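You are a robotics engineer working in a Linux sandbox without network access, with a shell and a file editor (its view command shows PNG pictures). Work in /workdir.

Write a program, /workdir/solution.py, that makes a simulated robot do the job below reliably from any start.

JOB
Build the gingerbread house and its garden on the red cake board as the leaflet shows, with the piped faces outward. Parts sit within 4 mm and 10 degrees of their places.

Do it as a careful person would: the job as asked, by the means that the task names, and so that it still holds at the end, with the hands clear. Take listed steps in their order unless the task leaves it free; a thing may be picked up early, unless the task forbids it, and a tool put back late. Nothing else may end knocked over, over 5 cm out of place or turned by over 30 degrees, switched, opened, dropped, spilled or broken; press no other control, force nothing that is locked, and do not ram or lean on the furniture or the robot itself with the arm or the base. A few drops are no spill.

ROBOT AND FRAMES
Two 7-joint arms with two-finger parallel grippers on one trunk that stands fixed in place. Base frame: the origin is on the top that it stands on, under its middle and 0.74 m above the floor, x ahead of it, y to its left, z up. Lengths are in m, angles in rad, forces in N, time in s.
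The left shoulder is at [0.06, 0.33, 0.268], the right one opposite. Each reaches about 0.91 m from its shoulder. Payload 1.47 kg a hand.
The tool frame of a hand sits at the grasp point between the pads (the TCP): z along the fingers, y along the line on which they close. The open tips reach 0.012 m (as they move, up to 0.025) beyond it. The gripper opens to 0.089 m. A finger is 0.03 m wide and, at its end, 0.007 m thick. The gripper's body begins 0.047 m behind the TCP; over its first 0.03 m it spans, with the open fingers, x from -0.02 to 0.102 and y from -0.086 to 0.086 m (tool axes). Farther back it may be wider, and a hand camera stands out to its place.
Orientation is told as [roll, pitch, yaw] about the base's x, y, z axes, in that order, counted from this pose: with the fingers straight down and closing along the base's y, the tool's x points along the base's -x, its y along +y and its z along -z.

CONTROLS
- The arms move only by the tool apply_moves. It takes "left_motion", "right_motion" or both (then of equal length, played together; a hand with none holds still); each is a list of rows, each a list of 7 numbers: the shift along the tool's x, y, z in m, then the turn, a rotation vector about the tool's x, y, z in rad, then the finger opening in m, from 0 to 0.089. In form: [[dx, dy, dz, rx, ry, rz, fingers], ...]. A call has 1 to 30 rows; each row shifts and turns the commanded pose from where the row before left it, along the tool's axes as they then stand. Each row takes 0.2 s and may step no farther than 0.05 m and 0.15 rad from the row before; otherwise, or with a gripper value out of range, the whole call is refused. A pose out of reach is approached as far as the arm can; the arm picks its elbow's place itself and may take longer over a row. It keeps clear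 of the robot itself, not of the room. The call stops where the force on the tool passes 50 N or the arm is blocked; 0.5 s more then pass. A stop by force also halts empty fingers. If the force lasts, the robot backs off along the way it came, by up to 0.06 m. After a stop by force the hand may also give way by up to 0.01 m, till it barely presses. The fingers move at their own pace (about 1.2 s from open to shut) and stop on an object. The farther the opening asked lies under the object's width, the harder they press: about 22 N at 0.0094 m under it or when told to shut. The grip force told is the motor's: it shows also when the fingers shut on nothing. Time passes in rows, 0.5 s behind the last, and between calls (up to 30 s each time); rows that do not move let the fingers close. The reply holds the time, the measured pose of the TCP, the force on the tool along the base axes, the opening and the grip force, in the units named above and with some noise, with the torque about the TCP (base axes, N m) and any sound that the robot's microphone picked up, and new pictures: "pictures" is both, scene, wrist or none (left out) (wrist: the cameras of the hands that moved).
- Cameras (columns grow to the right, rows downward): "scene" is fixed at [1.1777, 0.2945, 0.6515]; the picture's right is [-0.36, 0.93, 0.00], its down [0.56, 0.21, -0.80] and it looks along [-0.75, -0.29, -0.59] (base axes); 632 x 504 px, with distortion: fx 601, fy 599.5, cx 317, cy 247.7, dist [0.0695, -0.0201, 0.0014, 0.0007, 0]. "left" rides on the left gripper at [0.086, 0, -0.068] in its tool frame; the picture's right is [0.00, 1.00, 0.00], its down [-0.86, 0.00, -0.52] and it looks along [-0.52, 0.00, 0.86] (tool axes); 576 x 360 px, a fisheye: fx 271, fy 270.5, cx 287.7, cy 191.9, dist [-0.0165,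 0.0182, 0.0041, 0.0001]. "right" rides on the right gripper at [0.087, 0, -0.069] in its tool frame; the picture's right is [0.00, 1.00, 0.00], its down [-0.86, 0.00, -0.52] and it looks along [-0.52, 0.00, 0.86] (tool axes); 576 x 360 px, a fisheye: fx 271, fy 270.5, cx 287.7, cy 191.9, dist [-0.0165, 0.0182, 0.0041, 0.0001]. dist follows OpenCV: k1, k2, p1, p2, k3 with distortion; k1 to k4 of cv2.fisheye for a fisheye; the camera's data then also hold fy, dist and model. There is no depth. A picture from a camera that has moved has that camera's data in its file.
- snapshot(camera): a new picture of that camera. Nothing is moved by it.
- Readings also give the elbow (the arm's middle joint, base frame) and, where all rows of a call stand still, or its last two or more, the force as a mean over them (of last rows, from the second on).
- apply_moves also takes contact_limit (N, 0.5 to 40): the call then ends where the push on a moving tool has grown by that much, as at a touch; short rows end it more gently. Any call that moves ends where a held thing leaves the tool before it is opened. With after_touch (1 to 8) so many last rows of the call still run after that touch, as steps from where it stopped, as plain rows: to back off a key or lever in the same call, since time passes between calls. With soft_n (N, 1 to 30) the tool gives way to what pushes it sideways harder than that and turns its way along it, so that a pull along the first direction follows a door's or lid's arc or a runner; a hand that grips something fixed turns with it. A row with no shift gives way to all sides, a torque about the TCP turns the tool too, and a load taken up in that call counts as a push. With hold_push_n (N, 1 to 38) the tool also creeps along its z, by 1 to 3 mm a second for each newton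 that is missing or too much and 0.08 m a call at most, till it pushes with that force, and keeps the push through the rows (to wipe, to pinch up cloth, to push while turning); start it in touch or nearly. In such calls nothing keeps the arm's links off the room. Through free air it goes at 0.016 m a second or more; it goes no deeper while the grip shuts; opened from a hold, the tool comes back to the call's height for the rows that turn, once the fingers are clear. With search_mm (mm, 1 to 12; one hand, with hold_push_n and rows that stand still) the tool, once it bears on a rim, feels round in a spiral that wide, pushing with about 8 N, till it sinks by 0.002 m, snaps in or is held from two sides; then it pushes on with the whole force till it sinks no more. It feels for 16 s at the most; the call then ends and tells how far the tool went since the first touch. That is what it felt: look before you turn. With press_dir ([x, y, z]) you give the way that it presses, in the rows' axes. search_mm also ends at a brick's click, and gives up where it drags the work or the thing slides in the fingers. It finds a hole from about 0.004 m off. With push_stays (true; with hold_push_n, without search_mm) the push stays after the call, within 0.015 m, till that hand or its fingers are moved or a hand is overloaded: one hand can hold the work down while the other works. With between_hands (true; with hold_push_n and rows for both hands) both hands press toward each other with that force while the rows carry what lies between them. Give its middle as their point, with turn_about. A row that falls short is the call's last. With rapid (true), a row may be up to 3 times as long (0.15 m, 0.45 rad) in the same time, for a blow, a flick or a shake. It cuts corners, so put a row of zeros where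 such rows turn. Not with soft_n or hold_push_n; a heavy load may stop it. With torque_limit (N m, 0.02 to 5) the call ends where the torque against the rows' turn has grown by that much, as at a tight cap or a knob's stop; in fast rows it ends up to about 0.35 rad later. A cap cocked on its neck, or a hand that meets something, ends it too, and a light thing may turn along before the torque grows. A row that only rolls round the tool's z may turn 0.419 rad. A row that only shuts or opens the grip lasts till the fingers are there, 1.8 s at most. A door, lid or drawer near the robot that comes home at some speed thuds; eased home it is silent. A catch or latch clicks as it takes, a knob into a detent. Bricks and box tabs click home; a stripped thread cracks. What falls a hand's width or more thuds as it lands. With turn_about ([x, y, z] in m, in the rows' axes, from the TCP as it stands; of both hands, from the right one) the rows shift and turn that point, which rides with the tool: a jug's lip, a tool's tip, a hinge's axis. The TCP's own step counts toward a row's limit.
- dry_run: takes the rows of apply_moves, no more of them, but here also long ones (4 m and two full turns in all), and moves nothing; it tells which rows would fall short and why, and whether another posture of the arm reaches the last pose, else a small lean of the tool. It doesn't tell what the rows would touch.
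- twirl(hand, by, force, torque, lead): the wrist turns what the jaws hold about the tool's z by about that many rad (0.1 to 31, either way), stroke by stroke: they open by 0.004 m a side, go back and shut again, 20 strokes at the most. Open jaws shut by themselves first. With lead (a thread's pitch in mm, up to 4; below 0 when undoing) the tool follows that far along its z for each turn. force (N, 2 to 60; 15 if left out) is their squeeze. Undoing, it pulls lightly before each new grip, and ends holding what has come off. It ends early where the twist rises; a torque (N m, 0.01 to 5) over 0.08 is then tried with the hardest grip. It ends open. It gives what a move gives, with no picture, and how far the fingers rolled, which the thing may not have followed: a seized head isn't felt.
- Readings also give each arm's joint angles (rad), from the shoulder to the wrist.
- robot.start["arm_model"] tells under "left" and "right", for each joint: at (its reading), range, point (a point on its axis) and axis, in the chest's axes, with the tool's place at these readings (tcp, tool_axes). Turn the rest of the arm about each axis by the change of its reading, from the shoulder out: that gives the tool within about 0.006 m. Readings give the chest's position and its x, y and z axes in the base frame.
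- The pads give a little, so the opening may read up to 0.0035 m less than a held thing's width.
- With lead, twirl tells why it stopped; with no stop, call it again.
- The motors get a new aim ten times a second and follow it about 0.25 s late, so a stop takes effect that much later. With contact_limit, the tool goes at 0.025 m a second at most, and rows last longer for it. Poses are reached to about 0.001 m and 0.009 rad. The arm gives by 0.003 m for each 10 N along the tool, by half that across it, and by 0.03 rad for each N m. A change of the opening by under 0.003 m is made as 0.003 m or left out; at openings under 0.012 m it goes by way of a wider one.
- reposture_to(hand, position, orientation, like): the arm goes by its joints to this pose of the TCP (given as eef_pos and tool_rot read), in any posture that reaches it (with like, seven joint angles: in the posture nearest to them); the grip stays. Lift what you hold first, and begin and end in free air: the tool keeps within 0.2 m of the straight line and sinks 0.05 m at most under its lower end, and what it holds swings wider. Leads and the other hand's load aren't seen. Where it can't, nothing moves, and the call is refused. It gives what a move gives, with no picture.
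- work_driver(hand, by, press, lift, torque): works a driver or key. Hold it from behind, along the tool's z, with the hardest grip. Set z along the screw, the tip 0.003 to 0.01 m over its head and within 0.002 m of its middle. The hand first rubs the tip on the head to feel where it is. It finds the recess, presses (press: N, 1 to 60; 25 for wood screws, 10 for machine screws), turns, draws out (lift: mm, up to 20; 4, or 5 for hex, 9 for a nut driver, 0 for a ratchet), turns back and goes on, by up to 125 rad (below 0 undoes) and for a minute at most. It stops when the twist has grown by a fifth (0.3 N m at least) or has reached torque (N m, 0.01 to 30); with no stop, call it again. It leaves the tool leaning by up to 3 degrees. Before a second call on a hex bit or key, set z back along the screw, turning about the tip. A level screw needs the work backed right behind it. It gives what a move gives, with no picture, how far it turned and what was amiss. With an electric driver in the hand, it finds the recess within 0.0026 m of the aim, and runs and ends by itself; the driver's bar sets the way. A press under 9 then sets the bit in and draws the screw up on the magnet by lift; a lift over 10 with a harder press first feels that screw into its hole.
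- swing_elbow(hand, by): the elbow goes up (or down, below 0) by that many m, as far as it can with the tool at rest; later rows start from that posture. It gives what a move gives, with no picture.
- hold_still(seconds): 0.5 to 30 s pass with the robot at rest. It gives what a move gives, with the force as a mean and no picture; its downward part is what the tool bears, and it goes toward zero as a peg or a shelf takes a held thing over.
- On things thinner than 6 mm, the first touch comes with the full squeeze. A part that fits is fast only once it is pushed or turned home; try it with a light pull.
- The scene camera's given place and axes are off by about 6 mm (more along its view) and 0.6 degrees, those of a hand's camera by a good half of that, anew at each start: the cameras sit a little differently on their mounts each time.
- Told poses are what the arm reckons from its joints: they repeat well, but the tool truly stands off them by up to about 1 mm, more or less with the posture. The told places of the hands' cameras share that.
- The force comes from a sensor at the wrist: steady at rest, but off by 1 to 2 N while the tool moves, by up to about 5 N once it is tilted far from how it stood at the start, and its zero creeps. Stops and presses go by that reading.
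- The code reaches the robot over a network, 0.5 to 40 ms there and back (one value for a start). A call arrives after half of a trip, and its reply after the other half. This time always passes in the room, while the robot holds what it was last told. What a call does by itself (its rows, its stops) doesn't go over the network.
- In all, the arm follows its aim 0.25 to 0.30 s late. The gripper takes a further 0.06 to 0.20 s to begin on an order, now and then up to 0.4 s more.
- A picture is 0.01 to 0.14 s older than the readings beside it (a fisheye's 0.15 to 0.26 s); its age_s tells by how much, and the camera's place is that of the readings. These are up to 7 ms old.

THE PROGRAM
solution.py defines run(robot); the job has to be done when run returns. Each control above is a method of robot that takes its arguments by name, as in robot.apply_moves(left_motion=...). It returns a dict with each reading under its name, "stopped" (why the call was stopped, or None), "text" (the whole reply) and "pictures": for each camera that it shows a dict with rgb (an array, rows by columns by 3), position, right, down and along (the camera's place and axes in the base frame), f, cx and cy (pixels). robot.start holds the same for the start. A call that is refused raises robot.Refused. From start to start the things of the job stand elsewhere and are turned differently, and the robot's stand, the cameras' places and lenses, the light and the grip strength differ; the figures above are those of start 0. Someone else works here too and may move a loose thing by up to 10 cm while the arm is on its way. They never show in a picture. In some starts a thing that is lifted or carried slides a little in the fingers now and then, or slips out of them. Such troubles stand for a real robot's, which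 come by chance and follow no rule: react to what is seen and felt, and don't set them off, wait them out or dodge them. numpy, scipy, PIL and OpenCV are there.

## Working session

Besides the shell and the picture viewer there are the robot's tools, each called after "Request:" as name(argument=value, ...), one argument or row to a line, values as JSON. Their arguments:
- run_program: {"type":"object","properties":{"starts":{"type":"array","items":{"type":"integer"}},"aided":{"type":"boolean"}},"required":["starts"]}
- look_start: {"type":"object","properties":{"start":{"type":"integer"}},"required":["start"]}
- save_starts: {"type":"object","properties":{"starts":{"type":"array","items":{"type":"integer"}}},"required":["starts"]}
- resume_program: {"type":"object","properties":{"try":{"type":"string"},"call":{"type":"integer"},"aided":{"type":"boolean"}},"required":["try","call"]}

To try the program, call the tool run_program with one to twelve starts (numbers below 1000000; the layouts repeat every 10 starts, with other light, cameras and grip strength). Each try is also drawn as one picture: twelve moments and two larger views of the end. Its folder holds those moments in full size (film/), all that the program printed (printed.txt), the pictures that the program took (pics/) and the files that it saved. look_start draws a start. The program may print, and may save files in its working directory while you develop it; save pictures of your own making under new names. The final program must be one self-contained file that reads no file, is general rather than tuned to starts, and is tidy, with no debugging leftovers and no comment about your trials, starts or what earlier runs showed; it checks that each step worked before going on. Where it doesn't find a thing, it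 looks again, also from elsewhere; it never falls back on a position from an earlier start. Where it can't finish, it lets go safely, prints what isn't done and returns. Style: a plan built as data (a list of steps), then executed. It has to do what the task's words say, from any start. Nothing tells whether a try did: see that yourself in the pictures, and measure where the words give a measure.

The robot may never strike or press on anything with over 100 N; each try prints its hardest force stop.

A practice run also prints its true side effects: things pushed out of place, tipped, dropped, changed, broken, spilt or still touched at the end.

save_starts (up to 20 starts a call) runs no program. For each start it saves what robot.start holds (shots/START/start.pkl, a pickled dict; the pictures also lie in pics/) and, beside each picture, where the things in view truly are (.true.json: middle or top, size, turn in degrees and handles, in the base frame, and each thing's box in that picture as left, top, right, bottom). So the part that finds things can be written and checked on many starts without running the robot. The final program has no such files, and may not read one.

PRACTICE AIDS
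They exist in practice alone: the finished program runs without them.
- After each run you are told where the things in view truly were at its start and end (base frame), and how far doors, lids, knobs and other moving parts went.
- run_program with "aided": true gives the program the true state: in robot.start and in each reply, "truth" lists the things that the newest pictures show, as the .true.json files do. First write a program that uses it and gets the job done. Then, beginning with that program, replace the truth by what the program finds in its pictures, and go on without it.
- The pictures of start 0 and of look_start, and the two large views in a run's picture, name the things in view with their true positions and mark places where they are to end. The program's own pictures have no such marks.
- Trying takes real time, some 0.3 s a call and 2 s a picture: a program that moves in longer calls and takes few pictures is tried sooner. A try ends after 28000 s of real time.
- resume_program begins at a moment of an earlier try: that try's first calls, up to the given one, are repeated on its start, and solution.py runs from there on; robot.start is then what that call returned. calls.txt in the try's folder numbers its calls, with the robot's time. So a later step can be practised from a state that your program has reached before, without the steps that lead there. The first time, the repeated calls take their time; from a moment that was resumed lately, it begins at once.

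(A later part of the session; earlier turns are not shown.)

```bash
cd /workdir; cat src/c_vision.py
```

```text
# ---------------------------------------------------------------- seeing

# Hue in degrees and how far a thing's hue may lie from it.
HUES = {"red": (-4, 14), "ginger": (22, 12), "wafer": (42, 14), "yellow": (45, 12),
        "green": (115, 40), "teal": (187, 35)}
EDGE_LOSS = 0.35  # pixels by which the blur eats into an outline
COARSEST = 2.2 * MM  # piping is lost where a pixel covers more of a face than this


def ramp(value, zero, one):
    return np.clip((value - zero) / (one - zero), 0, 1)


def likeness(rgb, colour):
    """How much each pixel looks like the colour, from 0 to 1."""
    red, green, blue = np.moveaxis(rgb, -1, 0)
    a, b, value = red - (green + blue) / 2, (green - blue) * 0.866, np.maximum(np.maximum(red, green), blue)
    saturation = np.hypot(a, b) / (value + 15)
    if colour == "white":
        return ramp(saturation, 0.5, 0.12) * ramp(value, 35, 65)
    if colour == "chocolate":
        return ramp(value, 110, 70) * ramp(a / (value + 15), 0, 0.15)
    if colour == "purple":
        return ramp((blue - green) / (value + 15), 0.06, 0.2)
    hue, spread = HUES[colour]
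    off = np.abs((np.arctan2(b, a) / DEG - hue + 180) % 360 - 180)
    return ramp(off, 1.4 * spread, 0.5 * spread) * ramp(saturation, 0.18, 0.38)


class Camera:
    """What is learnt about a camera: how it sits on its mount."""

    def __init__(self):
        self.mount = np.eye(4)


class View:
    """One picture. The hands are those of the moment it was taken, for they hide things."""

    def __init__(self, picture, camera, hands=()):
        self.lens, self.camera, self.hands = picture, camera, list(hands)
        u, _, vt = np.linalg.svd(np.array([picture["right"], picture["down"], picture["along"]]).T)
        self.told = pose(u @ vt, picture["position"])
        self.raw = np.asarray(picture["rgb"], np.float32)
        self.size = np.array(self.raw.shape[1::-1])
        self.focal = np.array([picture["f"], picture.get("fy", picture["f"])])
        self.middle = np.array([picture["cx"], picture["cy"]])
        self.fisheye = picture.get("model") == "fisheye"

    @property
    def pose(self):
        return self.told @ self.camera.mount

    def distort(self, ideal):
        k = self.lens.get("dist", np.zeros(5))
        r2 = (ideal ** 2).sum(-1, keepdims=True)
        if self.fisheye:
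            return ideal * (1 + r2 * (k[0] + r2 * (k[1] + r2 * (k[2] + r2 * k[3]))))
        r2, skew = np.minimum(r2, 2), np.array([k[3], k[2]])
        return ideal * (1 + r2 * (k[0] + r2 * (k[1] + r2 * k[4])) + 2 * (ideal @ skew)[..., None]) + r2 * skew

    def project(self, points):
        local = moved(inv(self.pose), points)
        if self.fisheye:
            aside = norm(local[..., :2], axis=-1, keepdims=True) + 1e-12
            ideal = local[..., :2] / aside * np.arctan2(aside, local[..., 2:])
        else:
            ideal = local[..., :2] / np.maximum(local[..., 2:], 1e-3)
        return self.distort(ideal) * self.focal + self.middle

    def rays(self, pixels):
        seen = (pixels - self.middle) / self.focal
        ideal = seen
        for _ in range(5):
            ideal = ideal + seen - self.distort(ideal)
        aside = norm(ideal, axis=-1, keepdims=True) + 1e-12
        ahead = aside / np.tan(aside) if self.fisheye else np.ones_like(aside)
        return unit(np.concatenate([ideal, ahead], -1)) @ self.pose[:3, :3].T

    def inside(self, pixels, margin=3):
        framed = ((pixels > margin) & (pixels < self.size - 1 - margin)).all(-1)
        return framed & (norm((pixels - self.middle) / self.focal, axis=-1) < 1.05)

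    def cast(self, bodies, pixels):
        return cast(bodies + self.hands, self.pose[:3, 3], self.rays(pixels))

    def colours(self, pixels):
        spots = [pixels[..., 1], pixels[..., 0]]
        return np.stack([map_coordinates(self.raw[..., c], spots, order=1, mode="nearest") for c in range(3)], -1)

    def on_level(self, pixels, height):
        origin, rays = self.pose[:3, 3], self.rays(pixels)
        return origin + rays * (height - origin[2]) / np.minimum(rays[..., 2:], -1e-3)


class Marks:
    """The points of a body's outline and piping that a view should show."""

    def __init__(self, view, body, scene):
        self.view, self.body = view, body
        shape, eye = body.shape, moved(inv(body.pose), view.pose[:3, 3])
        facing = np.einsum("nj,nfj->nf", unit(eye - shape.edges[:, 0]), shape.edges[:, 2:])
        outline = shape.edges[facing[:, 0] * facing[:, 1] < 0, :2]
        sight = eye - shape.piping[:, 0]
        squareness = unit(sight)[:, 1] * np.sign(shape.piping[:, 0, 1])
        piping = shape.piping[squareness > np.maximum(0.25, norm(sight, axis=1) / view.focal[0] / COARSEST)]
        self.lines = np.concatenate([outline, piping])
        self.piped = np.arange(len(self.lines)) >= len(outline)
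        self.keep(view.inside(self.in_picture()[0]))
        pixels, normals = self.in_picture()
        bodies = [body] + [other for other in scene if other is not body]
        (ahead, depth_ahead), (behind, depth_behind) = (view.cast(bodies, pixels + s * normals) for s in (1, -1))
        self.lines[ahead == 0, 1] *= -1  # the normals now point out of the body
        beyond = np.where(ahead == 0, behind, ahead)
        unlike = np.array([{other.shape.colour, shape.colour} not in ({shape.colour}, {"ginger", "wafer"})
                           for other in bodies + view.hands] + [True])
        distance = norm(self.lines[:, 0] - eye, axis=1)
        free = np.where(ahead == 0, depth_behind, depth_ahead) > distance * (1 - 4 / view.focal[0])
        edge = ((ahead == 0) != (behind == 0)) & unlike[beyond] & free
        self.keep(np.where(self.piped, (ahead == 0) & (behind == 0), edge))

    def keep(self, chosen):
        self.lines, self.piped = self.lines[chosen], self.piped[chosen]

    @property
    def points(self):
        return moved(self.body.pose, self.lines[:, 0])

    def in_picture(self):
        pixels = self.view.project(self.points)
        along = self.view.project(moved(self.body.pose, self.lines[:, 0] + 1e-4 * self.lines[:, 1])) - pixels
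        return pixels, unit(along)[:, ::-1] * (1, -1)

    def search(self, reach):
        """Looks across each mark, so many pixels either way, for its edge or line of icing."""
        pixels, self.normals = self.in_picture()
        steps = np.arange(-2 * reach - 6, 2 * reach + 7) / 2
        spots = pixels[:, None] + steps[:, None] * self.normals[:, None]
        along = 0.6 * self.normals[:, None, ::-1] * (1, -1)
        rgb = (self.view.colours(spots + along) + self.view.colours(spots - along)) / 2

        def at(profile, offset):
            return profile[:, 6 + offset:profile.shape[1] - 6 + offset]

        like, pale = likeness(rgb, self.body.shape.colour), rgb.min(-1)
        leaving = (np.max([at(like, k) for k in (-2, -4, -6)], axis=0) - (at(like, 3) + at(like, 6)) / 2).clip(0)
        change = norm(at(rgb, 1) - at(rgb, -1) + at(rgb, 2) - at(rgb, -2), axis=-1)
        ridge = (at(pale, 0) - np.maximum(at(pale, -5), at(pale, 5))) / (at(pale, 0) + 10)
        strength = np.where(self.piped[:, None], ramp(ridge, 0.02, 0.25), leaving)
        peak = np.where(self.piped[:, None], at(pale, -1) + at(pale, 0) + at(pale, 1), change)
        crest = (peak[:, 1:-1] >= peak[:, :-2]) & (peak[:, 1:-1] > peak[:, 2:])
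        offsets = steps[7:-7]
        strength = strength[:, 1:-1] * crest
        best = np.argmax(strength * np.sqrt(peak[:, 1:-1]) * np.exp(-(offsets / reach) ** 2), axis=1)
        rows = np.arange(len(best))
        before, top, after = (peak[rows, best + k] for k in range(3))
        offset = offsets[best] + ((after - before) / (4 * np.abs(2 * top - before - after) + 1e-6)).clip(-0.3, 0.3)
        self.found = pixels + (offset + EDGE_LOSS * ~self.piped)[:, None] * self.normals
        self.strength = ramp(strength[rows, best], 0.15, 0.6)

    def misses(self):
        """How far each mark lies from what was found, in pixels."""
        return ((self.view.project(self.points) - self.found) * self.normals).sum(1)

    def slopes(self):
        """How the misses grow as the marks move in the room."""
        pixels = self.view.project(self.points[:, None] + 1e-5 * np.eye(4, 3))
        return np.einsum("nkj,nj->nk", pixels[:, :3] - pixels[:, 3:], self.normals) / 1e-5


class Unknown:
    """A small rigid motion to be fitted: of bodies, of views, of both together, or of a camera on its mount.

    The spreads (mm along and degrees about the frame's axes) tell how large it may well be."""

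    def __init__(self, frame, mm, degrees, bodies=(), views=(), camera=None):
        self.frame, self.bodies, self.views, self.camera = frame, bodies, views, camera
        self.spread = np.r_[np.ones(3) * mm * MM, np.ones(3) * degrees * DEG] + 1e-9
        self.total = np.zeros(6)

    def columns(self, marks, slopes):
        sign = (marks.body in self.bodies) - (marks.view in self.views or marks.view.camera is self.camera)
        if not sign:
            return np.zeros((len(slopes), 6))
        frame = marks.view.pose if self.camera else self.frame
        local = slopes @ frame[:3, :3]
        return sign * np.hstack([local, np.cross(moved(inv(frame), marks.points), local)])

    def advance(self, step):
        self.total += step
        if self.camera:
            self.camera.mount = self.camera.mount @ twist(step)
            return
        motion = self.frame @ twist(step) @ inv(self.frame)
        self.frame = motion @ self.frame
        for body in self.bodies:
            body.pose = motion @ body.pose
        for view in self.views:
            view.told = motion @ view.told


def fit(views, bodies, scene, unknowns, reaches):
    """Adjusts the unknowns till the bodies' marks lie on the pictures' edges. Returns the marks."""
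    prior = np.concatenate([unknown.spread for unknown in unknowns]) ** -2.0
    for reach in reaches:
        found = [Marks(view, body, scene) for view in views for body in bodies]
        found = [marks for marks in found if len(marks.lines)]
        for marks in found:
            marks.search(reach)
        for tolerance in (reach, reach / 2, reach / 3, reach / 4):
            normal = np.diag(prior)
            pull = prior * np.concatenate([unknown.total for unknown in unknowns])
            for marks in found:
                misses, slopes = marks.misses(), marks.slopes()
                jacobian = np.hstack([unknown.columns(marks, slopes) for unknown in unknowns])
                weights = marks.strength / (1 + (misses / tolerance) ** 2)
                normal += jacobian.T @ (jacobian * weights[:, None])
                pull += jacobian.T @ (misses * weights)
            for unknown, step in zip(unknowns, -np.linalg.solve(normal, pull).reshape(-1, 6)):
                unknown.advance(step)
    return found


def agreement(found, body):
    """The share of a body's marks that the pictures bear out, and the number of its marks."""
    hits = [(marks.strength > 0.2) & (np.abs(marks.misses()) < 1.3) for marks in found if marks.body is body]
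    return (np.concatenate(hits).mean(), sum(map(len, hits))) if hits else (0.0, 0)


def board_guess(views, headings):
    """The board's rough pose: its pattern is sought in a map, as from above, of what looks red and what teal."""
    cell, half = 4, 200

    def grid(xs, ys):
        return np.stack(np.broadcast_arrays(xs, ys[:, None], BOARD_TOP + 2), -1) * MM

    table = grid(np.arange(-100, 1100, cell), np.arange(-700, 700, cell))
    redness = np.zeros(table.shape[:2], np.float32)
    for view in views:
        pixels = view.project(table)
        rgb = view.colours(pixels)
        redness += (likeness(rgb, "red") - likeness(rgb, "teal")) * view.inside(pixels)
    spots = grid(*[np.arange(-half, half + 1, cell)] * 2)
    outside = (np.abs(spots) - BOARD.high)[..., :2].max(-1)
    iced = GUIDES.distance(spots.reshape(-1, 3), 2 * MM).reshape(outside.shape) < MM
    pattern = (2 * (outside < 0) - (outside < 20 * MM) - 3 * iced).astype(np.float32)
    matches = []
    for heading in headings:
        turned = cv2.warpAffine(pattern, cv2.getRotationMatrix2D((half / cell,) * 2, -float(heading), 1), pattern.shape)
        _, score, _, (column, row) = cv2.minMaxLoc(cv2.matchTemplate(redness, turned, cv2.TM_CCORR))
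        matches.append((score, shift(*table[row, column, :2] / MM + half) @ turn("z", heading)))
    return max(matches, key=lambda match: match[0])[1]


def silhouette(view, body):
    mask = np.zeros(view.size[::-1], np.uint8)
    for piece in body.shape.pieces:
        corners = view.project(moved(body.pose, piece)).clip(-999, 1999) * 8
        cv2.fillConvexPoly(mask, cv2.convexHull(corners.astype(np.int32)), 1, shift=3)
    return mask


def stray_patches(view, part, others):
    """The patches of the part's colour around the tray that no other thing accounts for, largest first."""
    mask = likeness(cv2.GaussianBlur(view.raw, (0, 0), 1), part.shape.colour) > 0.5
    pixels = np.argwhere(mask)[:, ::-1]
    ground = np.array([body.shape in GROUND for body in others + view.hands] + [False])
    known = np.zeros(mask.shape, np.uint8)
    known[mask] = ~ground[view.cast(others, pixels)[0]]
    stray = (mask & (cv2.dilate(known, np.ones((5, 5))) == 0)).astype(np.uint8)
    stray = cv2.morphologyEx(cv2.morphologyEx(stray, cv2.MORPH_OPEN, np.ones((3, 3))), cv2.MORPH_CLOSE, np.ones((7, 7)))
    count, labels, stats, _ = cv2.connectedComponentsWithStats(stray)
    return [labels == k for k in 1 + np.argsort(-stats[1:, cv2.CC_STAT_AREA])[:3] if stats[k, cv2.CC_STAT_AREA] > 30]


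def settle(body, others):
    """Moves a body up or down till it rests on the others."""
    high = moved(shift(z=300), body.shape.points[::3] @ body.pose[:3, :3].T + body.pose[:3, 3])
    origin = body.centre + (0, 0, 100)
    _, depth = cast(others, origin, unit(high - origin))
    fall = min((depth - norm(high - origin, axis=1)).min(), high[:, 2].min())
    body.pose = shift(z=300 - fall / MM) @ body.pose


def resting_poses(view, patch, shape, tilts, others):
    """The few ways for a shape to rest that match the patch best."""
    middle, scored = np.argwhere(patch).mean(0)[::-1], []
    ground = [body for body in others if body.shape in (TABLE, TRAY, BOARD)]
    for tilt in tilts:
        body = Body(shape, turn("x", tilt))
        for _ in range(3):
            body.pose = pose(position=view.on_level(middle, body.centre[2]) - body.centre) @ body.pose
            settle(body, ground)
        for heading in range(0, 360, 15):
            guess = Body(shape, about(body.centre, turn("z", heading)) @ body.pose)
            moments = cv2.moments(silhouette(view, guess))
            drawn = np.array([moments["m10"], moments["m01"]]) / max(moments["m00"], 1)
            guess.pose[:3, 3] += view.on_level(middle, body.centre[2]) - view.on_level(drawn, body.centre[2])
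            mask = silhouette(view, guess) > 0
            scored.append((np.count_nonzero(mask & patch) / np.count_nonzero(mask | patch), guess.pose))
    return [guess for overlap, guess in sorted(scored, key=lambda item: -item[0])[:6] if overlap > 0.3]


def locate(views, part, tilts, scene):
    """Looks for a part anywhere about the tray and puts it where the pictures bear it out best. Tells how well."""
    others = [body for body in scene if body is not part]
    guesses = [part.pose] + [guess for view in views for patch in stray_patches(view, part, others)
                             for guess in resting_poses(view, patch, part.shape, tilts, others)]
    results = []
    for part.pose in guesses:
        loose = Unknown(pose(position=part.centre), (5, 5, 1), (2, 2, 8), [part])
        share, count = agreement(fit(views, [part], scene, [loose], (10, 6, 3)), part)
        results.append(((share - 0.4) * np.sqrt(count), share * (count > 15), part.pose))
    _, share, part.pose = max(results, key=lambda result: result[0])
    return share
```

```bash
cd /workdir; cat src/d_arms.py src/e_plan.py
```

```text
# ---------------------------------------------------------------- the hands

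UPPER_ARM, FOREARM, WRIST_OFFSET = 0.298, 0.351, 0.076
WIDEST = 89  # the fingers' opening in mm


def fingertip(opening):
    """How far the tips reach beyond the tool point, in mm."""
    return np.sqrt(55 ** 2 - (opening / 2 - 9) ** 2) - 30


@lru_cache(maxsize=None)
def hand_shape(opening):
    half, tip = opening / 2, fingertip(opening)
    finger = [box((-15.5, 15.5), (half, half + 7), (tip - 40, tip)),
              np.vstack([box((-9, 9), (half + 6, half + 7), (tip - 1,)),
                         box((-9, 9), (half + 6, half + 13), (tip - 48, tip - 8))]),
              np.vstack([box((-14, 14), (half + 3, half + 17), (tip - 42,)),
                         box((-14, 14), (half + 3, min(half + 50, 86)), (tip - 80, tip - 62))])]
    body = [np.vstack([box((-22, 22), (-54, 54), (-46,)), box((-38, 38), (-54, 54), (-150,))]),
            np.vstack([box((72, 105), (-14, 14), (-62, -95)), box((30, 35), (-14, 14), (-110, -130))]),
            lathed([(48, -150), (48, -290)])]
    return Shape("black", finger + [piece * (1, -1, 1) for piece in finger] + body, spacing=6)


def downward(heading, lean=0.0):
    """The tool pointing down with its camera toward the heading, the fingers leaning that way."""
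    return turn("z", heading) @ turn("x", 180) @ turn("y", lean)


def at_least(height, tool):
    """The pose, lifted to that height if it is lower."""
    return pose(position=(0, 0, max(0, height - tool[2, 3]))) @ tool


def between(start, end, share):
    return pose((start @ twist(np.r_[0, 0, 0, rotvec(inv(start) @ end) * share]))[:3, :3],
                start[:3, 3] + share * (end[:3, 3] - start[:3, 3]))


def apart(a, b):
    """The distance (mm) and the angle (degrees) between two poses."""
    return np.array([norm(a[:3, 3] - b[:3, 3]) / MM, norm(rotvec(inv(a) @ b)) / DEG])


def in_steps(poses, mm, degrees):
    """The poses after the first, with as many between them as keep each step that short."""
    steps = []
    for start, end in zip(poses, poses[1:]):
        count = max(1, int(np.ceil((apart(start, end) / (mm, degrees)).max())))
        steps += [between(start, end, (k + 1) / count) for k in range(count)]
    return steps


def still_ahead(steps, tool, skip=1):
    """The steps that follow the one nearest to the tool; at least the last."""
    return steps[np.argmin([apart(tool, step).sum() for step in steps]) + skip:] or steps[-1:]


class Hitch(Exception):
    """A step did not go as planned."""


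class Link:
    """The robot, with its newest readings."""

    def __init__(self, robot):
        self.robot, self.readings = robot, dict(robot.start)

    def call(self, control, **arguments):
        try:
            reply = getattr(self.robot, control)(**arguments)
        except self.robot.Refused as refusal:
            raise Hitch(f"{control} was refused: {refusal}") from refusal
        self.readings.update(reply)
        return reply


class Aim:
    """The commanded pose, from which rows count. It is never told, so it is filtered out of the readings."""
    SCATTER = np.diag([(0.3 * MM) ** 2] * 3 + [(0.3 * DEG) ** 2] * 3)

    def __init__(self, reading):
        self.pose, self.doubt = reading, 2 * self.SCATTER

    def advance(self, end):
        lever = np.eye(6)
        lever[:3, 3:] = np.cross(np.eye(3), end[:3, 3] - self.pose[:3, 3]).T
        self.pose, self.doubt = end, lever @ self.doubt @ lever.T + self.SCATTER / 100

    def correct(self, reading):
        gain = self.doubt @ inv(self.doubt + self.SCATTER)
        miss = np.r_[reading[:3, 3] - self.pose[:3, 3], rotvec(reading @ inv(self.pose))]
        self.pose = about(self.pose[:3, 3], twist(gain @ miss)) @ self.pose
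        self.doubt = self.doubt - gain @ self.doubt


class Arm:
    def __init__(self, link, side):
        self.link, self.side, self.camera = link, side, Camera()
        model = link.readings["arm_model"][side]
        self.shoulder = np.add(link.readings["chest position"], model["point"][0])
        self.sense = np.sign(model["axis"][0][2])
        self.aim = Aim(self.told)
        self.error = np.eye(4)  # takes the told pose to the one that the camera sees
        self.opening = min(self.width, WIDEST)
        self.load, self.hold = None, np.eye(4)  # the part in the fingers and its pose in the tool's frame
        self.origin = None  # where the tool stood when it took the part

    def reading(self, name):
        return np.array(self.link.readings[f"{self.side}_{name}"])

    @property
    def told(self):
        return pose(Rotation.from_euler("xyz", self.reading("tool_rot")).as_matrix(),
                    self.reading("eef_pos")) @ downward(180)

    @property
    def tool(self):
        return self.error @ self.told

    @property
    def width(self):
        return float(self.reading("width")) / MM

    @property
    def gripping(self):
        return self.width > 3.5 and self.reading("grip_force") > 0.45

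    @property
    def hand(self):
        return Body(hand_shape(round(self.width)), self.tool)

    def bearing(self, tool):
        x, y, _ = tool[:3, 3] - self.shoulder
        return np.arctan2(y, x)

    def wrist(self, tool):
        """The tool's tilt from straight down (a rotation vector) and its roll from the middle of its range."""
        axis = np.cross((0, 0, -1), tool[:3, 2])
        tilt = unit(axis) * np.arctan2(norm(axis), -tool[2, 2])
        level = twist(np.r_[0, 0, 0, -tilt]) @ tool
        return np.r_[tilt, (np.arctan2(level[1, 0], level[0, 0]) - self.bearing(tool) + np.pi) % (2 * np.pi) - np.pi]

    def sweep(self, *stops):
        """Poses round the shoulder through the stops, turning the wrist the way its range allows."""
        wrists = [self.wrist(stop) for stop in stops]
        roll = -self.sense * self.reading("joint angles")[6]
        wrists[0][3] += 2 * np.pi * round((roll - wrists[0][3]) / (2 * np.pi))
        poses = [stops[0]]
        for start, end, first, last in zip(stops, stops[1:], wrists, wrists[1:]):
            swing = (self.bearing(end) - self.bearing(start)) / DEG
            unswung = about(self.shoulder, turn("z", -swing)) @ end
            for share in np.linspace(0, 1, 2 + int(max(norm(last - first) / 0.8, abs(swing) / 30)))[1:]:
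                place = about(self.shoulder, turn("z", share * swing)) @ between(start, unswung, share)
                wrist = first + share * (last - first)
                heading = (self.bearing(place) + wrist[3]) / DEG
                poses.append(twist(np.r_[place[:3, 3], wrist[:3]]) @ downward(heading))
        return poses

    def skeleton(self, tool):
        """Shoulder, elbow, wrist, flange and tool point, with the elbow straight above the line to the wrist."""
        flange = tool @ shift(z=-247)
        wrist = moved(flange, WRIST_OFFSET * unit(moved(inv(flange), self.shoulder) * (1, 1, 0)))
        reach = wrist - self.shoulder
        along = (UPPER_ARM ** 2 - FOREARM ** 2 + reach @ reach) / (2 * norm(reach))
        upward = np.sqrt(max(0, UPPER_ARM ** 2 - along ** 2)) * unit(np.cross(reach, np.cross((0, 0, 1), reach)))
        return np.array([self.shoulder, self.shoulder + along * unit(reach) + upward, wrist, flange[:3, 3], tool[:3, 3]])

    def outline(self, tool):
        """Points along the forearm and the hand."""
        joints = self.skeleton(tool)
        return np.vstack([along_segment(a, b, 0.03) for a, b in zip(joints[1:], joints[2:])])

    def stoop(self, tool):
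        """How far the upper arm leans toward the hand, in radians."""
        _, elbow, wrist, _, _ = self.skeleton(tool) - self.shoulder
        return np.arctan2(elbow[:2] @ unit(wrist[:2]), elbow[2])

    def strain(self, tool):
        """How awkward a pose is: 0 when easy, 1 near the end of the reach or of the wrist's range,
        or where the elbow begins to stand out behind the robot."""
        reach = norm(self.skeleton(tool)[2] - self.shoulder)
        outward = tool[:2, 2] @ unit((tool[:3, 3] - self.shoulder)[:2])
        excess = [(reach - 0.55) / 0.07, (-0.1 - self.stoop(tool)) / 0.2,
                  (abs(self.wrist(tool)[3]) - 2.2) / 0.7, (outward - 0.5) / 0.4]
        return (np.maximum(excess, 0) ** 2).sum()

    def rows(self, poses):
        return [[*map(float, np.r_[step[:3, 3], rotvec(step)]), self.opening * MM]
                for step in (inv(a) @ b for a, b in zip([self.aim.pose] + poses, poses))]

    def reaches(self, poses):
        reply = self.link.call("dry_run", **{f"{self.side}_motion": self.rows(poses)})
        return "fall short" not in reply["text"]

    def follow(self, poses, mm=25, degrees=8, **options):
        """Moves through the poses in rows of at most that size. Tells whether it got to the end."""
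        steps = in_steps([self.aim.pose] + [inv(self.error) @ p for p in poses], mm, degrees)
        for _ in range(len(steps) // 30 + 3):
            batch = steps[:30]
            stop = self.link.call("apply_moves", **{f"{self.side}_motion": self.rows(batch)}, **options)["stopped"]
            if self.load:
                self.load.pose = self.tool @ self.hold
            if not stop and (apart(self.told, batch[-1]) < 6).all():
                self.aim.advance(batch[-1])
                self.aim.correct(self.told)
                steps = steps[30:]
            else:
                self.aim = Aim(self.told)
                grip_twitched = "left the tool" in (stop or "") and (self.gripping or not self.load)
                if not grip_twitched:
                    break
                steps = in_steps([self.told] + still_ahead(steps, self.told), mm, degrees)
            if not steps:
                return True
        return False

    def feel(self, poses, mm=5, force=3.0):
        """Moves slowly and stops at a touch."""
        return self.follow(poses, mm, 4, contact_limit=force)

    def set_fingers(self, *openings):
        for opening in (*openings, openings[-1]):
            self.opening = float(np.clip(opening, 0, WIDEST))
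            self.link.call("apply_moves", **{f"{self.side}_motion": self.rows([self.aim.pose])})

    def grasp(self, width, closing):
        """Closes on something that wide; anew if the grip is slack, for the fingers never stop quite alike."""
        for _ in range(12):
            self.set_fingers(*np.add(width, closing))
            if self.reading("grip_force") > 1.5:
                break
            self.set_fingers(width + 12)
        return self.gripping and abs(self.width - width) < 4

    def raise_elbow(self):
        """Keeps the elbow above the line to the hand, where it is clear of the room."""
        sag = self.skeleton(self.told)[1, 2] - self.reading("elbow")[2]
        if sag > 0.012 and abs(self.reading("joint angles")[2]) > 0.3:
            self.link.call("swing_elbow", hand=self.side, by=float(sag))
            self.aim = Aim(self.told)

    def unwind(self):
        """Takes the twist out of the upper arm. The hand needs free air around it."""
        like = self.reading("joint angles")
        if abs(like[2]) > 0.3:
            like[:3] = self.sense * self.bearing(self.told), self.stoop(self.told) - 0.18, 0
            like[[4, 6]] = 0, -self.sense * self.wrist(self.told)[3]
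            self.link.call("reposture_to", hand=self.side, position=self.reading("eef_pos").tolist(),
                           orientation=self.reading("tool_rot").tolist(), like=like.tolist())
            self.aim = Aim(self.told)


# ---------------------------------------------------------------- the plan

@dataclass(eq=False)
class Grip:
    tool: np.ndarray  # in the part's frame
    width: float
    cost: float


def grip(tips, heading, width, lean=0.0, cost=0.0):
    """A grip from above with the fingertips at that point of the part."""
    return Grip(shift(*tips) @ downward(heading, lean) @ shift(z=-fingertip(width)), width, cost + abs(lean) / 100)


def by_faces(height, cost=0.0):
    return [grip((0, 0, height + abs(lean) / 6), heading, 2 * HALF_THICK, lean, cost)
            for heading in (0, 180) for lean in (0, -15, 15)]


def by_edges(height, width):
    return [grip((0, 0, height), heading, width, lean) for heading in (-90, 90) for lean in (0, -15, 15)]


@dataclass(eq=False)
class Kind:
    """A kind of part: how to hold it, which turns leave it looking the same and how it may rest."""
    name: str
    grips: list
    closing: tuple  # the openings by which the fingers close, in mm over the part's width
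    symmetries: tuple = (np.eye(4),)
    tilts: tuple = (0, 90, -90)


EITHER_WAY = (np.eye(4), turn("z", 180))
ANY_WAY = tuple(turn("z", a) for a in range(0, 360, 45))
DROP_GRIPS = [grip((0, 0, 7.5 + lean / 5), 0, 19.5, lean) for lean in (0, 15, 30)]
# Fingers told to go under 6 mm squeeze with full force, which the brittle trees would not bear.
LIGHTLY = (5.5, 2.3, -0.9)
KINDS = {
    GABLE: Kind("gable", by_faces(66), (-4.5,)),
    SIDE: Kind("side panel", by_faces(28), (-4.5,)),
    DOOR: Kind("door", [grip((0, -12.5, 13), -90, 30, -8), grip((0, -12.5, 13), 90, 30, 8)], (-5,)),
    ROOF: Kind("roof panel", by_faces(52), (-4.5,), (np.eye(4), shift(z=66) @ turn("y", 180))),
    WAFER: Kind("wafer roll", [grip((0, 0, 5.5), 0, 18)], (-3,), EITHER_WAY, (0,)),
    FORKED_TREE: Kind("forked tree", by_faces(30), LIGHTLY, EITHER_WAY),
    POINTED_TREE: Kind("pointed tree", by_faces(67.5), LIGHTLY, EITHER_WAY),
    FENCE: Kind("fence", by_edges(11, 60) + by_faces(12, 0.5), (-4,), EITHER_WAY),
    YELLOW_DROP: Kind("yellow drop", DROP_GRIPS, (-3,), ANY_WAY, (0, 90)),
    PURPLE_DROP: Kind("purple drop", DROP_GRIPS, (-3,), ANY_WAY, (0, 90)),
}


@dataclass(eq=False)
class Step:
    """Sets a part of this shape at a place on the board. The entry leads there, in the place's frame:
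    the part is measured in the fingers at its first pose and let go at its last."""
    name: str
    shape: Shape
    place: np.ndarray
    entry: tuple = (shift(z=15), shift(z=0.2))


def on_board(x, y, heading=0, z=0):
    return shift(x, y, BOARD_TOP + z) @ turn("z", heading)


def on_hooks(side):
    return on_board(side * 57.3, MIDDLE, side * 90, 54.9) @ turn("x", ROOF_PITCH - 90) @ shift(y=-HALF_THICK)


ASKEW = (shift(z=70) @ turn("z", 30), shift(z=13) @ turn("z", 30), shift(z=11), shift(z=0.2))
FROM_FRONT = (shift(0, -10, 15), shift(0, -0.2, 11), shift(0, -0.2, 0.2))
ONTO_SLOPE = (shift(0, -12, 8), shift(0, -0.8, 3), shift(0, -0.8, 0.5))
# The finger under the second roof panel has to pass over the first one's upper edge.
OVER_RIDGE = tuple(offset @ turn("x", 12) for offset in ONTO_SLOPE[:2] + (shift(0, -0.8, 1.8),))
CROSSWISE = (shift(z=72), shift(z=0.2))
SIDES = (("left", -1), ("right", 1))

PLAN = [
    Step("front gable", GABLE, on_board(0, 0)),
    Step("back gable", GABLE, on_board(0, 2 * MIDDLE, 180)),
    *[Step(f"{name} side panel", SIDE, on_board(side * 46.5, MIDDLE, side * 90), ASKEW) for name, side in SIDES],
    Step("door", DOOR, on_board(0, -8), FROM_FRONT),
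    Step("right roof panel", ROOF, on_hooks(1), ONTO_SLOPE),
    Step("left roof panel", ROOF, on_hooks(-1), OVER_RIDGE),
    Step("wafer roll on the ridge", WAFER, on_board(0, MIDDLE, 90, 95), (shift(z=12), shift(z=0.6))),
    *[Step(f"{name} forked tree", FORKED_TREE, on_board(side * 100, MIDDLE)) for name, side in SIDES],
    *[Step(f"{name} pointed tree", POINTED_TREE, on_board(side * 100, MIDDLE, 90), CROSSWISE) for name, side in SIDES],
    *[Step(f"{name} fence", FENCE, on_board(side * 90, -85)) for name, side in SIDES],
    Step("back left drop", YELLOW_DROP, on_board(-27, -48.2)),
    Step("back right drop", PURPLE_DROP, on_board(27, -48.2)),
    Step("front left drop", PURPLE_DROP, on_board(-27, -88.2)),
    Step("front right drop", YELLOW_DROP, on_board(27, -88.2)),
]
TRIES = 5  # for each step

# Where each hand waits and watches the board, and from where it measures the board first (board frame).
LOOKOUTS = {"right": shift(-190, -195, 150) @ downward(-128, -22), "left": shift(250, 50, 170) @ downward(5, -22)}
ASIDE = {"right": shift(-20, -880, 200) @ downward(-120), "left": shift(560, 370, 280) @ downward(50)}  # base frame
SEARCH_SPOTS = [(0, -60, 0), (0, 110, 0), (-230, -60, 0), (230, -60, 0), (-230, 90, 0), (230, 90, 0)]
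SURVEYS = {"right": [(-60, -70, -110), (60, 20, -20), (-30, 80, 90), (-150, 0, 150)],
           "left": [(130, 20, 10), (60, -80, -70), (-80, -50, -150), (-60, 70, -220)]}
```

```bash
cd /workdir; cat src/f_builder.py src/z_debug.py
```

```text
# ---------------------------------------------------------------- building

@dataclass(eq=False)
class Move:
    """One way to bring a part to its goal."""
    arm: Arm
    grip: Grip
    pick: np.ndarray  # the tool in the part's frame
    goal: np.ndarray  # the part's pose in the place's frame


def clear_of(shape, tool, width):
    """The move back along the tool that takes the fingers well clear of a part; the tool is in the part's frame."""
    return shift(z=moved(inv(tool), shape.corners)[:, 2].min() / MM - fingertip(width) - 14)


class Builder:
    def __init__(self, robot):
        self.link = Link(robot)
        self.arms = [Arm(self.link, side) for side in ("left", "right")]
        self.scene_camera = Camera()
        self.board, self.guides = Body(BOARD, np.eye(4)), Body(GUIDES, np.eye(4))
        self.tray, self.racks = Body(TRAY, np.eye(4)), Body(RACKS, np.eye(4))
        self.room = [Body(TABLE, np.eye(4)), Body(LEAFLET, np.eye(4))]
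        self.parts = [Body(shape, shift(x, y, TRAY_TOP)) for shape, x, y, _ in PACKING]
        self.scene = [self.board, self.guides, self.tray, self.racks, *self.room, *self.parts]
        self.placed = {}  # step: part
        self.astray = set()  # parts that have to be looked for

    def other(self, arm):
        return self.arms[arm is self.arms[0]]

    # ------------------------------------------------------------ looking

    def photograph(self):
        rows = {f"{arm.side}_motion": arm.rows([arm.aim.pose]) for arm in self.arms}
        pictures = self.link.call("apply_moves", **rows, pictures="both")["pictures"]
        hands = [arm.hand for arm in self.arms]
        views = [View(pictures[arm.side], arm.camera, hands) for arm in self.arms]
        for arm in self.arms:
            arm.error = np.eye(4)
            if arm.load:
                arm.load.pose = arm.tool @ arm.hold
        return views + [View(pictures["scene"], self.scene_camera, hands)]

    def look(self):
        """Takes pictures and follows the board in them, with all that stands on it."""
        views, riders = self.photograph(), [self.board, self.guides, *self.placed.values()]
        heading = rotvec(self.board.pose)[2] / DEG
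        for reaches in ((6, 3), (12, 6, 3, 3)):
            loose = Unknown(self.board.pose, (5, 5, 0), (0, 0, 2), riders)
            found = fit(views, [self.board, self.guides], self.scene, [loose], reaches)
            if agreement(found, self.guides)[0] > 0.6:
                return views
            motion = board_guess(views, heading + np.arange(-45, 46, 3)) @ inv(self.board.pose)
            for body in riders:
                body.pose = motion @ body.pose
        raise Hitch("the board is not to be seen")

    def measure(self, views, loose, reaches=(6, 4, 3)):
        """Fits the hands against the board, and with them the loose unknowns' parts. Returns the marks."""
        told = [view.told for view in views]
        unknowns = [Unknown(pose(position=arm.tool[:3, 3]), 0.4, 0.05, [arm.load] if arm.load else [], [view])
                    for arm, view in zip(self.arms, views)]
        unknowns.append(Unknown(self.board.pose, 0.3, 0, views=views[2:]))
        parts = [part for unknown in loose for part in unknown.bodies]
        found = fit(views, [self.board, self.guides, *parts], self.scene, unknowns + loose, reaches)
        for arm, view, before in zip(self.arms, views, told):
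            arm.error = view.told @ inv(before) @ arm.error
            if arm.load:
                arm.hold = inv(arm.tool) @ arm.load.pose
        return found

    def look_at(self, part):
        """Measures a part where it rests. Tells how well the pictures bear it out."""
        loose = Unknown(pose(position=part.centre), (3, 3, 0.3), (0.5, 0.5, 2), [part])
        return agreement(self.measure(self.look(), [loose]), part)[0]

    def look_in_hand(self, arm, in_doubt=False):
        """Measures how the part sits in the fingers, in which it may have slid down and turned."""
        views, part, pads = self.look(), arm.load, arm.tool @ shift(z=15)
        firm, _ = agreement(self.measure(views, [Unknown(pads, 0.15, 0.15, [part])]), part)
        height = part.centre[2]
        slid, count = agreement(fit(views, [part], self.scene, [Unknown(pads, (3, 0.1, 3), (0.1, 5, 0.1), [part])],
                                    (16, 10, 6, 4, 3)), part)
        if slid > 0.55 and (slid - firm) * count > 5 and (in_doubt or height - part.centre[2] > 1.5 * MM or firm < 0.6):
            arm.hold = inv(arm.tool) @ part.pose
        part.pose = arm.tool @ arm.hold

    def find(self, part):
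        """Looks for a part that is not where it was: from afar, from above the tray if need be, then close by."""
        tilts = KINDS[part.shape].tilts
        for spot in [None, part.centre, *moved(self.tray.pose, np.array(SEARCH_SPOTS) * MM)]:
            if spot is not None:
                self.hover(spot, 190)
            if locate(self.look(), part, tilts, self.scene) > 0.45:
                self.hover(part.centre, 125)
                if locate(self.look(), part, tilts, self.scene) > 0.55:
                    return True
        return False

    def find_kit(self):
        """Finds the board with the scene camera. Tells whether the picture bears it out."""
        view = self.photograph()[2]
        motion = board_guess([view], range(0, 360, 3)) @ inv(self.board.pose)
        for body in self.scene:
            body.pose = motion @ body.pose
        return agreement(self.calibrate([view], (12, 6, 3)), self.guides)[0] > 0.6

    def survey(self):
        """Finds the kit, and how each camera sits on its mount."""
        if not self.find_kit():
            for arm in self.arms:
                arm.follow(arm.sweep(*(at_least(0.35, tool) for tool in (arm.tool, ASIDE[arm.side]))))
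            self.scene_camera = Camera()
            if not self.find_kit():
                raise Hitch("the board is not to be seen")
        views = []
        for arm in self.arms:
            self.travel(arm, self.board.pose @ shift(z=130) @ LOOKOUTS[arm.side])
            arm.unwind()
        for arm in self.arms:
            for x, y, heading in SURVEYS[arm.side]:
                self.travel(arm, self.board.pose @ shift(x, y, 135) @ downward(heading))
                reply = self.link.call("apply_moves", **{f"{arm.side}_motion": arm.rows([arm.aim.pose])}, pictures="wrist")
                views.append(View(reply["pictures"][arm.side], arm.camera, [a.hand for a in self.arms]))
            self.park(arm)
        self.calibrate(views + self.photograph(), (20, 12, 6, 3, 3))

    def calibrate(self, views, reaches):
        cameras = dict.fromkeys(view.camera for view in views)
        unknowns = [Unknown(self.board.pose, (20, 20, 0), (0, 0, 5), self.scene)]
        unknowns += [Unknown(None, 5, 0.6, camera=camera) for camera in cameras]
        unknowns += [Unknown(self.board.pose, 0.4, 0.02, views=[view for view in views if view.camera is camera])
                     for camera in cameras]
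        unknowns += [Unknown(view.pose, 0.1, 0.02, views=[view]) for view in views]
        return fit(views, [self.board, self.guides, *self.parts], self.scene, unknowns, reaches)

    # ------------------------------------------------------------ moving

    def route(self, arm, end):
        """Poses across to above the end, at the lowest height that is clear of everything."""
        others = [body for body in self.scene if body is not arm.load] + [self.other(arm).hand]
        openings = np.linspace(arm.width, arm.opening, 1 + int(abs(arm.width - arm.opening) + 18) // 20)

        def carried(tool):
            load = [Body(arm.load.shape, shift(z=-slid) @ tool @ arm.hold) for slid in (0, 10) if arm.load]
            return load + [Body(hand_shape(round(opening)), tool) for opening in openings]

        for level in np.arange(min(arm.tool[2, 3], end[2, 3]), 0.4, 0.012):
            across = arm.sweep(at_least(level, arm.tool), at_least(level, end))
            if all(gap(body, others, 0.01) >= 0.01
                   for tool in [across[0]] + in_steps(across, 16, 10) for body in carried(tool)):
                return across
        raise Hitch("no free way for the hand")

    def cross(self, arm, end):
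        """Goes over everything to above the end. Tells how many mm are left to go down."""
        across = self.route(arm, end)
        if not arm.follow(across, 20 if arm.load else 35):
            raise Hitch("the hand was held up on its way")
        arm.raise_elbow()
        return apart(across[-1], end)[0]

    def travel(self, arm, end):
        if self.cross(arm, end) > 0.5 and not arm.feel([end]):
            raise Hitch("the hand met something on its way down")

    def approach(self, arm, target):
        """Travels to the pose that target() gives, with a look at the board before going down."""
        for _ in range(3):
            end = target()
            if self.cross(arm, end) > 15:
                self.look()
            if apart(end, target())[0] < 4:
                break
        if not arm.feel([target()]):
            raise Hitch("the hand met something on its way down")

    def berths(self, arm, *busy):
        """Where an arm may wait: first its lookout, unless the other one needs that room to get to these poses."""
        other = self.other(arm)
        taken = np.vstack([other.outline(tool) for tool in (other.tool, *busy)])
        return sorted([self.tray.pose @ LOOKOUTS[arm.side], ASIDE[arm.side]],
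                      key=lambda tool: cdist(arm.outline(tool), taken).min() < 0.18)

    def park(self, arm, berth=None):
        berth = self.berths(arm)[0] if berth is None else berth
        if apart(arm.tool, berth)[0] > 10:
            arm.opening = WIDEST
            self.travel(arm, berth)
            arm.unwind()

    def make_room(self, arm, *tools):
        self.park(self.other(arm), self.berths(self.other(arm), *tools)[0])

    def hover(self, point, height):
        """Brings the camera of the handier arm to look at a point from that height."""
        options = [(arm, shift(*point[:2] / MM, height) @ downward(arm.bearing(pose(position=point)) / DEG, lean))
                   for arm in self.arms for lean in (0, 20, 40)]
        arm, tool = min(options, key=lambda option: option[0].strain(option[1]))
        self.make_room(arm, tool)
        arm.opening = WIDEST
        self.travel(arm, tool)

    # ------------------------------------------------------------ one step

    def effort(self, arm, tool, opening, part):
        """What it costs to have the hand there; infinite where it does not fit."""
        strain, others = arm.strain(tool), [body for body in self.scene if body is not part]
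        if strain > 2:
            return np.inf
        room = min(gap(Body(hand_shape(round(opening)), tool @ shift(z=-back)), others, 0.004) for back in (0, 15))
        return strain + (0.004 - room) * 100 if room > 0.0003 else np.inf

    def choose(self, part, step):
        kind, place, options = KINDS[part.shape], self.board.pose @ step.place, []
        for arm, grip in product(self.arms, kind.grips):
            picks = [(self.effort(arm, part.pose @ s @ grip.tool, grip.width + 14, part), s) for s in kind.symmetries]
            if min(cost for cost, _ in picks) == np.inf:
                continue
            puts = [(self.effort(arm, place @ step.entry[-1] @ s @ grip.tool, grip.width + 6, part), s)
                    for s in kind.symmetries]
            for (pick_cost, first), (put_cost, last) in product(picks, puts):
                turning = apart(part.pose @ first, place @ last)[1] / 1000
                distance = norm(part.centre - (self.tray.pose @ LOOKOUTS[arm.side])[:3, 3])
                options.append((pick_cost + put_cost + grip.cost + turning + distance / 10,
                                Move(arm, grip, first @ grip.tool, last @ inv(first))))
        moves = [move for cost, move in sorted(options, key=lambda option: option[0])[:8] if cost < np.inf]
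        for choice, move in product((0, 1), moves):
            pick, put = part.pose @ move.pick, place @ step.entry[-1] @ move.goal @ move.pick
            arm, lifted = move.arm, shift(z=60) @ pick
            self.park(self.other(arm), self.berths(self.other(arm), lifted, pick, put)[choice])
            if arm.reaches(arm.sweep(arm.told, lifted, pick, lifted, shift(z=40) @ put, put)):
                return move
        raise Hitch("no hand can bring the part to its place")

    def pick(self, part, move):
        arm, above = move.arm, move.pick @ clear_of(part.shape, move.pick, move.grip.width)
        arm.opening = move.grip.width + 14
        self.approach(arm, lambda: part.pose @ above)
        if self.look_at(part) < 0.5:
            raise Hitch("the part is not where it was")
        if not arm.feel([part.pose @ above, part.pose @ move.pick]):
            raise Hitch("the fingers met something")
        if not arm.grasp(move.grip.width, KINDS[part.shape].closing):
            raise Hitch("the fingers did not close on the part")
        hold = inv(arm.tool) @ part.pose
        hold[1, 3] = inv(move.pick)[1, 3]
        arm.load, arm.hold, arm.origin = part, hold, arm.tool
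        if not arm.follow([shift(z=14) @ arm.tool], 5):
            raise Hitch("the part did not come along")

    def lower(self, arm, path):
        """Feels along the path; where the part meets a sloping edge, it follows the sideways push.
        Tells whether the part got in between its guides."""
        steps, unloaded = in_steps(path, 1, 2), arm.reading("contact_force")
        ahead = path
        for _ in range(5):
            arm.feel(ahead, 3, 4)
            if not arm.gripping:
                raise Hitch("the part left the fingers")
            if apart(arm.tool, steps[-1])[0] < 1.8:
                break
            steps = still_ahead(steps, arm.tool, 2)
            arm.follow([steps[0]] * 3)
            push = arm.reading("contact_force") - unloaded
            if push[2] > 8 or push[2] > 3 and norm(push[:2]) < 0.25 * push[2]:
                break
            nudge = shift(*unit(push[:2]) * min(0.7, 0.4 * norm(push[:2])))
            steps = [nudge @ step for step in steps]
            ahead = steps[:-1:2] + steps[-1:]
        return apart(arm.tool, steps[-1])[0] < 4

    def put(self, step, move):
        arm, part = move.arm, move.arm.load

        def path():
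            return [self.board.pose @ step.place @ offset @ move.goal @ inv(arm.hold) for offset in step.entry]

        for attempt in range(4):
            if apart(arm.tool, path()[0])[0] > 15:
                self.approach(arm, lambda: path()[0])
                self.make_room(arm, path()[-1])
            self.look_in_hand(arm, in_doubt=attempt > 0)
            entry = path()
            if apart(arm.tool, entry[0])[0] > 15:
                continue
            seated = self.lower(arm, entry)
            self.look()
            if seated and apart(entry[-1], path()[-1])[0] < 2:
                self.release(arm)
                part.pose = self.board.pose @ step.place @ move.goal
                return
            arm.follow([at_least(entry[0][2, 3], arm.tool)], 5)
        raise Hitch("the part does not go in")

    def release(self, arm):
        part, width = arm.load, arm.width
        arm.set_fingers(width + 6.5)
        arm.load = None
        arm.follow([arm.tool @ clear_of(part.shape, inv(arm.hold), width)], 6)

    def put_back(self, arm):
        arm.raise_elbow()
        self.travel(arm, shift(z=30) @ arm.origin)
        self.lower(arm, [arm.tool, arm.origin])
        self.release(arm)

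    def set_down(self, arm):
        arm.feel([pose(position=(0, 0, -arm.load.points[:, 2].min())) @ arm.tool])
        self.release(arm)

    def withdraw(self, arm):
        """Gets empty fingers out from among the things."""
        arm.load = None
        arm.set_fingers(max(arm.width, arm.opening) + 8)
        arm.follow([arm.tool @ shift(z=-40)], 6)

    def in_place(self, part, step):
        middle = pose(position=part.shape.centre)
        home = self.board.pose @ step.place @ middle
        return any((apart(part.pose @ symmetry @ middle, home) < (3.8, 9)).all()
                   for symmetry in KINDS[part.shape].symmetries)

    def inspect(self):
        """Measures all that is built. A part that is not at its place no longer counts as placed."""
        views = self.look()
        homes = {part: part.pose for part in self.placed.values()}
        found = self.measure(views, [Unknown(pose(position=part.centre), 1.5, 3, [part]) for part in homes], (4, 3, 3))
        for step, part in list(self.placed.items()):
            share, count = agreement(found, part)
            _V.append((step, share, count, _off(self, step)))
            if count < 45 or share > 0.3 and self.in_place(part, step):
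                part.pose = homes[part]
            else:
                del self.placed[step]
                self.astray.add(part)

    def carry_out(self, step):
        for part in list(self.astray):
            if self.find(part) or part.shape is not step.shape:
                self.astray.remove(part)
            else:
                raise Hitch("the part is nowhere to be seen")
        free = [part for part in self.parts if part.shape is step.shape and part not in self.placed.values()]
        part = min(free, key=lambda body: round(norm(body.centre - (self.board.pose @ step.place)[:3, 3]), 2))
        if self.in_place(part, step):
            self.placed[step] = part
            return
        move = self.choose(part, step)
        self.astray.add(part)
        self.pick(part, move)
        self.put(step, move)
        self.astray.remove(part)
        self.placed[step] = part
        self.park(move.arm)
        self.park(self.other(move.arm))
        self.inspect()

    def clear_hands(self):
        """Leaves both hands empty and away from the work, whatever they were at."""
        for arm in sorted(self.arms, key=lambda arm: arm.tool[2, 3]):
            for way_out in (self.put_back, self.set_down):
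                with suppress(Hitch):
                    if arm.load and arm.gripping:
                        way_out(arm)
            with suppress(Hitch):
                self.withdraw(arm)
                self.park(arm)

    def build(self, plan):
        """Takes the steps in their order. Before each, and at the end, it mends what has come undone."""
        tries = dict.fromkeys(plan, TRIES)
        for step in plan + plan[-1:]:
            for due in plan[:plan.index(step) + 1]:
                while due not in self.placed and tries[due]:
                    tries[due] -= 1
                    try:
                        self.carry_out(due)
                    except Hitch as hitch:
                        print(f"{due.name}: {hitch}")
                        self.clear_hands()
            if step not in self.placed:
                return


def run(robot):
    builder = Builder(robot)
    try:
        builder.survey()
        builder.build(PLAN)
    except Hitch as hitch:
        print(hitch)
    undone = [step.name for step in PLAN if step not in builder.placed]
    print("Not done: " + ", ".join(undone) if undone else "The house and its garden are built.")


# ======== DEBUG
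import pickle, time, traceback
np.set_printoptions(precision=2, suppress=True, linewidth=200)
_LOG = []; _S = {'n': 0, 't': 0.0, 'b': None, 'f': None, 'k': 0}
def _p(*a):
    print(f"[{_S['n']:3d} {_S['t']:6.1f}]", *a, file=_S['f'], flush=True)
def _six(M): return np.r_[M[:3, 3] / MM, rotvec(M) / DEG].round(1)
def _name(b): return KINDS[b.shape].name if b.shape in KINDS else b.shape.colour
_call = Link.call
def _call2(self, control, **a):
    try: r = _call(self, control, **a)
    except Hitch as e:
        _LOG.append((control, a, str(e))); _p('REFUSED', e); raise
    _LOG.append((control, a, r)); _S['n'] += 1; _S['t'] = r.get('time_s', _S['t'])
    if control == 'dry_run':
        if 'every row' not in r['text']: _p('   dry', r['text'][:300])
    elif not a.get('pictures'):
        for h in ('left', 'right'):
            if h + '_motion' in a or a.get('hand') == h:
                B = inv(_S['b'].board.pose)
                _p('     ', control[:5], h[0], len(a.get(h + '_motion', [])), 'c%g' % a['contact_limit'] if 'contact_limit' in a else '', (moved(B, r[h + '_eef_pos']) / MM).round(1), 'q', np.round(r[h + '_joint angles'], 1),
                   'F', (B[:3, :3] @ r[h + '_contact_force']).round(1), 'w', round(r[h + '_width'] / MM, 1), r[h + '_grip_force'], ('TOUCH ' + r['stopped'][11:17] if 'as much as was asked' in r['stopped'] else r['stopped']) if r['stopped'] else '', {k: v for k, v in r.items() if k not in self.robot.start and not any(x in k for x in ('truth', 'joints allow', 'mean force', 'stopped in'))} or '')
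    return r
Link.call = _call2
_fit = fit
def fit(views, bodies, scene, unknowns, reaches, *a, **k):
    t = time.process_time(); found = _S['found'] = _fit(views, bodies, scene, unknowns, reaches, *a, **k)
    if len(unknowns) == 1:
        if bodies[0].shape is not BOARD and unknowns[0].spread[1] < 2e-4: _p('   wide', np.r_[unknowns[0].total[:3] / MM, unknowns[0].total[3:] / DEG].round(1), '%.2f/%d' % agreement(found, bodies[0]))
        elif bodies[0].shape is BOARD and (agreement(found, bodies[1])[0] < .7 or norm(unknowns[0].total[:3]) > 1e-3): _p('   BOARD', unknowns[0].total / MM, agreement(found, bodies[1]))
    elif any(b.shape is BOARD for b in bodies):
        _p('   fit', round(time.process_time() - t, 1), 's', ' '.join(str(np.r_[u.total[:3] / MM, u.total[3:] / DEG].round(1)[:3 if u.views else 6]) for u in unknowns[:4]),
           '|', ' '.join(_name(b)[:5] + ':' + ','.join('%.2f/%d' % agreement([m for m in found if m.view is v], b) for v in views) for b in bodies[1:3]))
    return found
def _wrap(name, after):
    f = getattr(Builder, name)
    def g(self, *a, **k):
        _S['b'] = self
        if name == 'carry_out': _p('STEP', a[0].name)
        try: r = f(self, *a, **k)
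        except Hitch as e:
            if not hasattr(e, 'told'): e.told = 1; _p('HITCH in', name, e); print('@', _S['n'], name)
            raise
        if after: after(self, r, *a)
        return r
    setattr(Builder, name, g)
def _done(self, r, step, *a):
    if step in self.placed:
        part = self.placed[step]
        _p('PLACED', step.name)
_wrap('carry_out', _done)
_wrap('survey', lambda s, r: _p('SURVEY', _six(s.board.pose), [_six(c.mount) for c in (s.arms[0].camera, s.arms[1].camera, s.scene_camera)]))
_wrap('choose', lambda s, m, *a: m and _p('  move', m.arm.side, _six(m.pick), _six(m.goal)))
for _n in ('pick', 'put', 'park', 'put_back', 'set_down'): _wrap(_n, None)
def _off(self, step):
    part = self.placed[step]
    return min((_six(inv(self.board.pose @ step.place @ pose(position=part.shape.centre)) @ part.pose @ s @ pose(position=part.shape.centre)) for s in KINDS[part.shape].symmetries), key=norm)
_V = []
def _ins(s, f):
    _p('  INSPECT', ' '.join('%s:%.2f/%d/%.1f/%.0f' % (KINDS[k.shape].name[:3], a, n, norm(o[:3]), norm(o[3:])) for k, a, n, o in _V))
    for k, a, n, o in _V:
        if k not in s.placed: _p('AMISS', k.name, a, n, o); print('AMISS', _S['n'], k.name)
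    _V.clear()
_wrap('inspect', _ins)
_wrap('find', lambda s, r, p: _p('  FOUND', _name(p), _six(inv(s.board.pose) @ p.pose)))
_locate = locate
def locate(views, part, *a):
    t = time.process_time(); r = _locate(views, part, *a); _p('   locate', round(time.process_time() - t, 1), 's', r, _six(inv(_S['b'].board.pose) @ part.pose)); return r
_photo = Builder.photograph
def _photo2(self, *a, **k):
    views = _photo(self, *a, **k)
    _LOG[-1][1]['state'] = dict(board=self.board.pose, tray=self.tray.pose, poses=[p.pose for p in self.parts], loads=[self.parts.index(x.load) if x.load else None for x in self.arms],
                                mounts=[v.camera.mount for v in views], placed={s.name: self.parts.index(p) for s, p in self.placed.items()},
                                by=[f.name for f in traceback.extract_stack()[-6:-1]])
    return views
Builder.photograph = _photo2
_run = run
def run(robot):
    _S['f'] = open('log.txt', 'w'); t = time.time()
    try: _run(robot)
    except Exception:
        _p(traceback.format_exc()); print(traceback.format_exc()[-60:])
    finally:
        if type(robot).__name__ != 'Fake': pickle.dump((robot.start, _LOG), open('log.pkl', 'wb'))
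        print('real', round(time.time() - t), 'cpu', round(time.process_time()))
```

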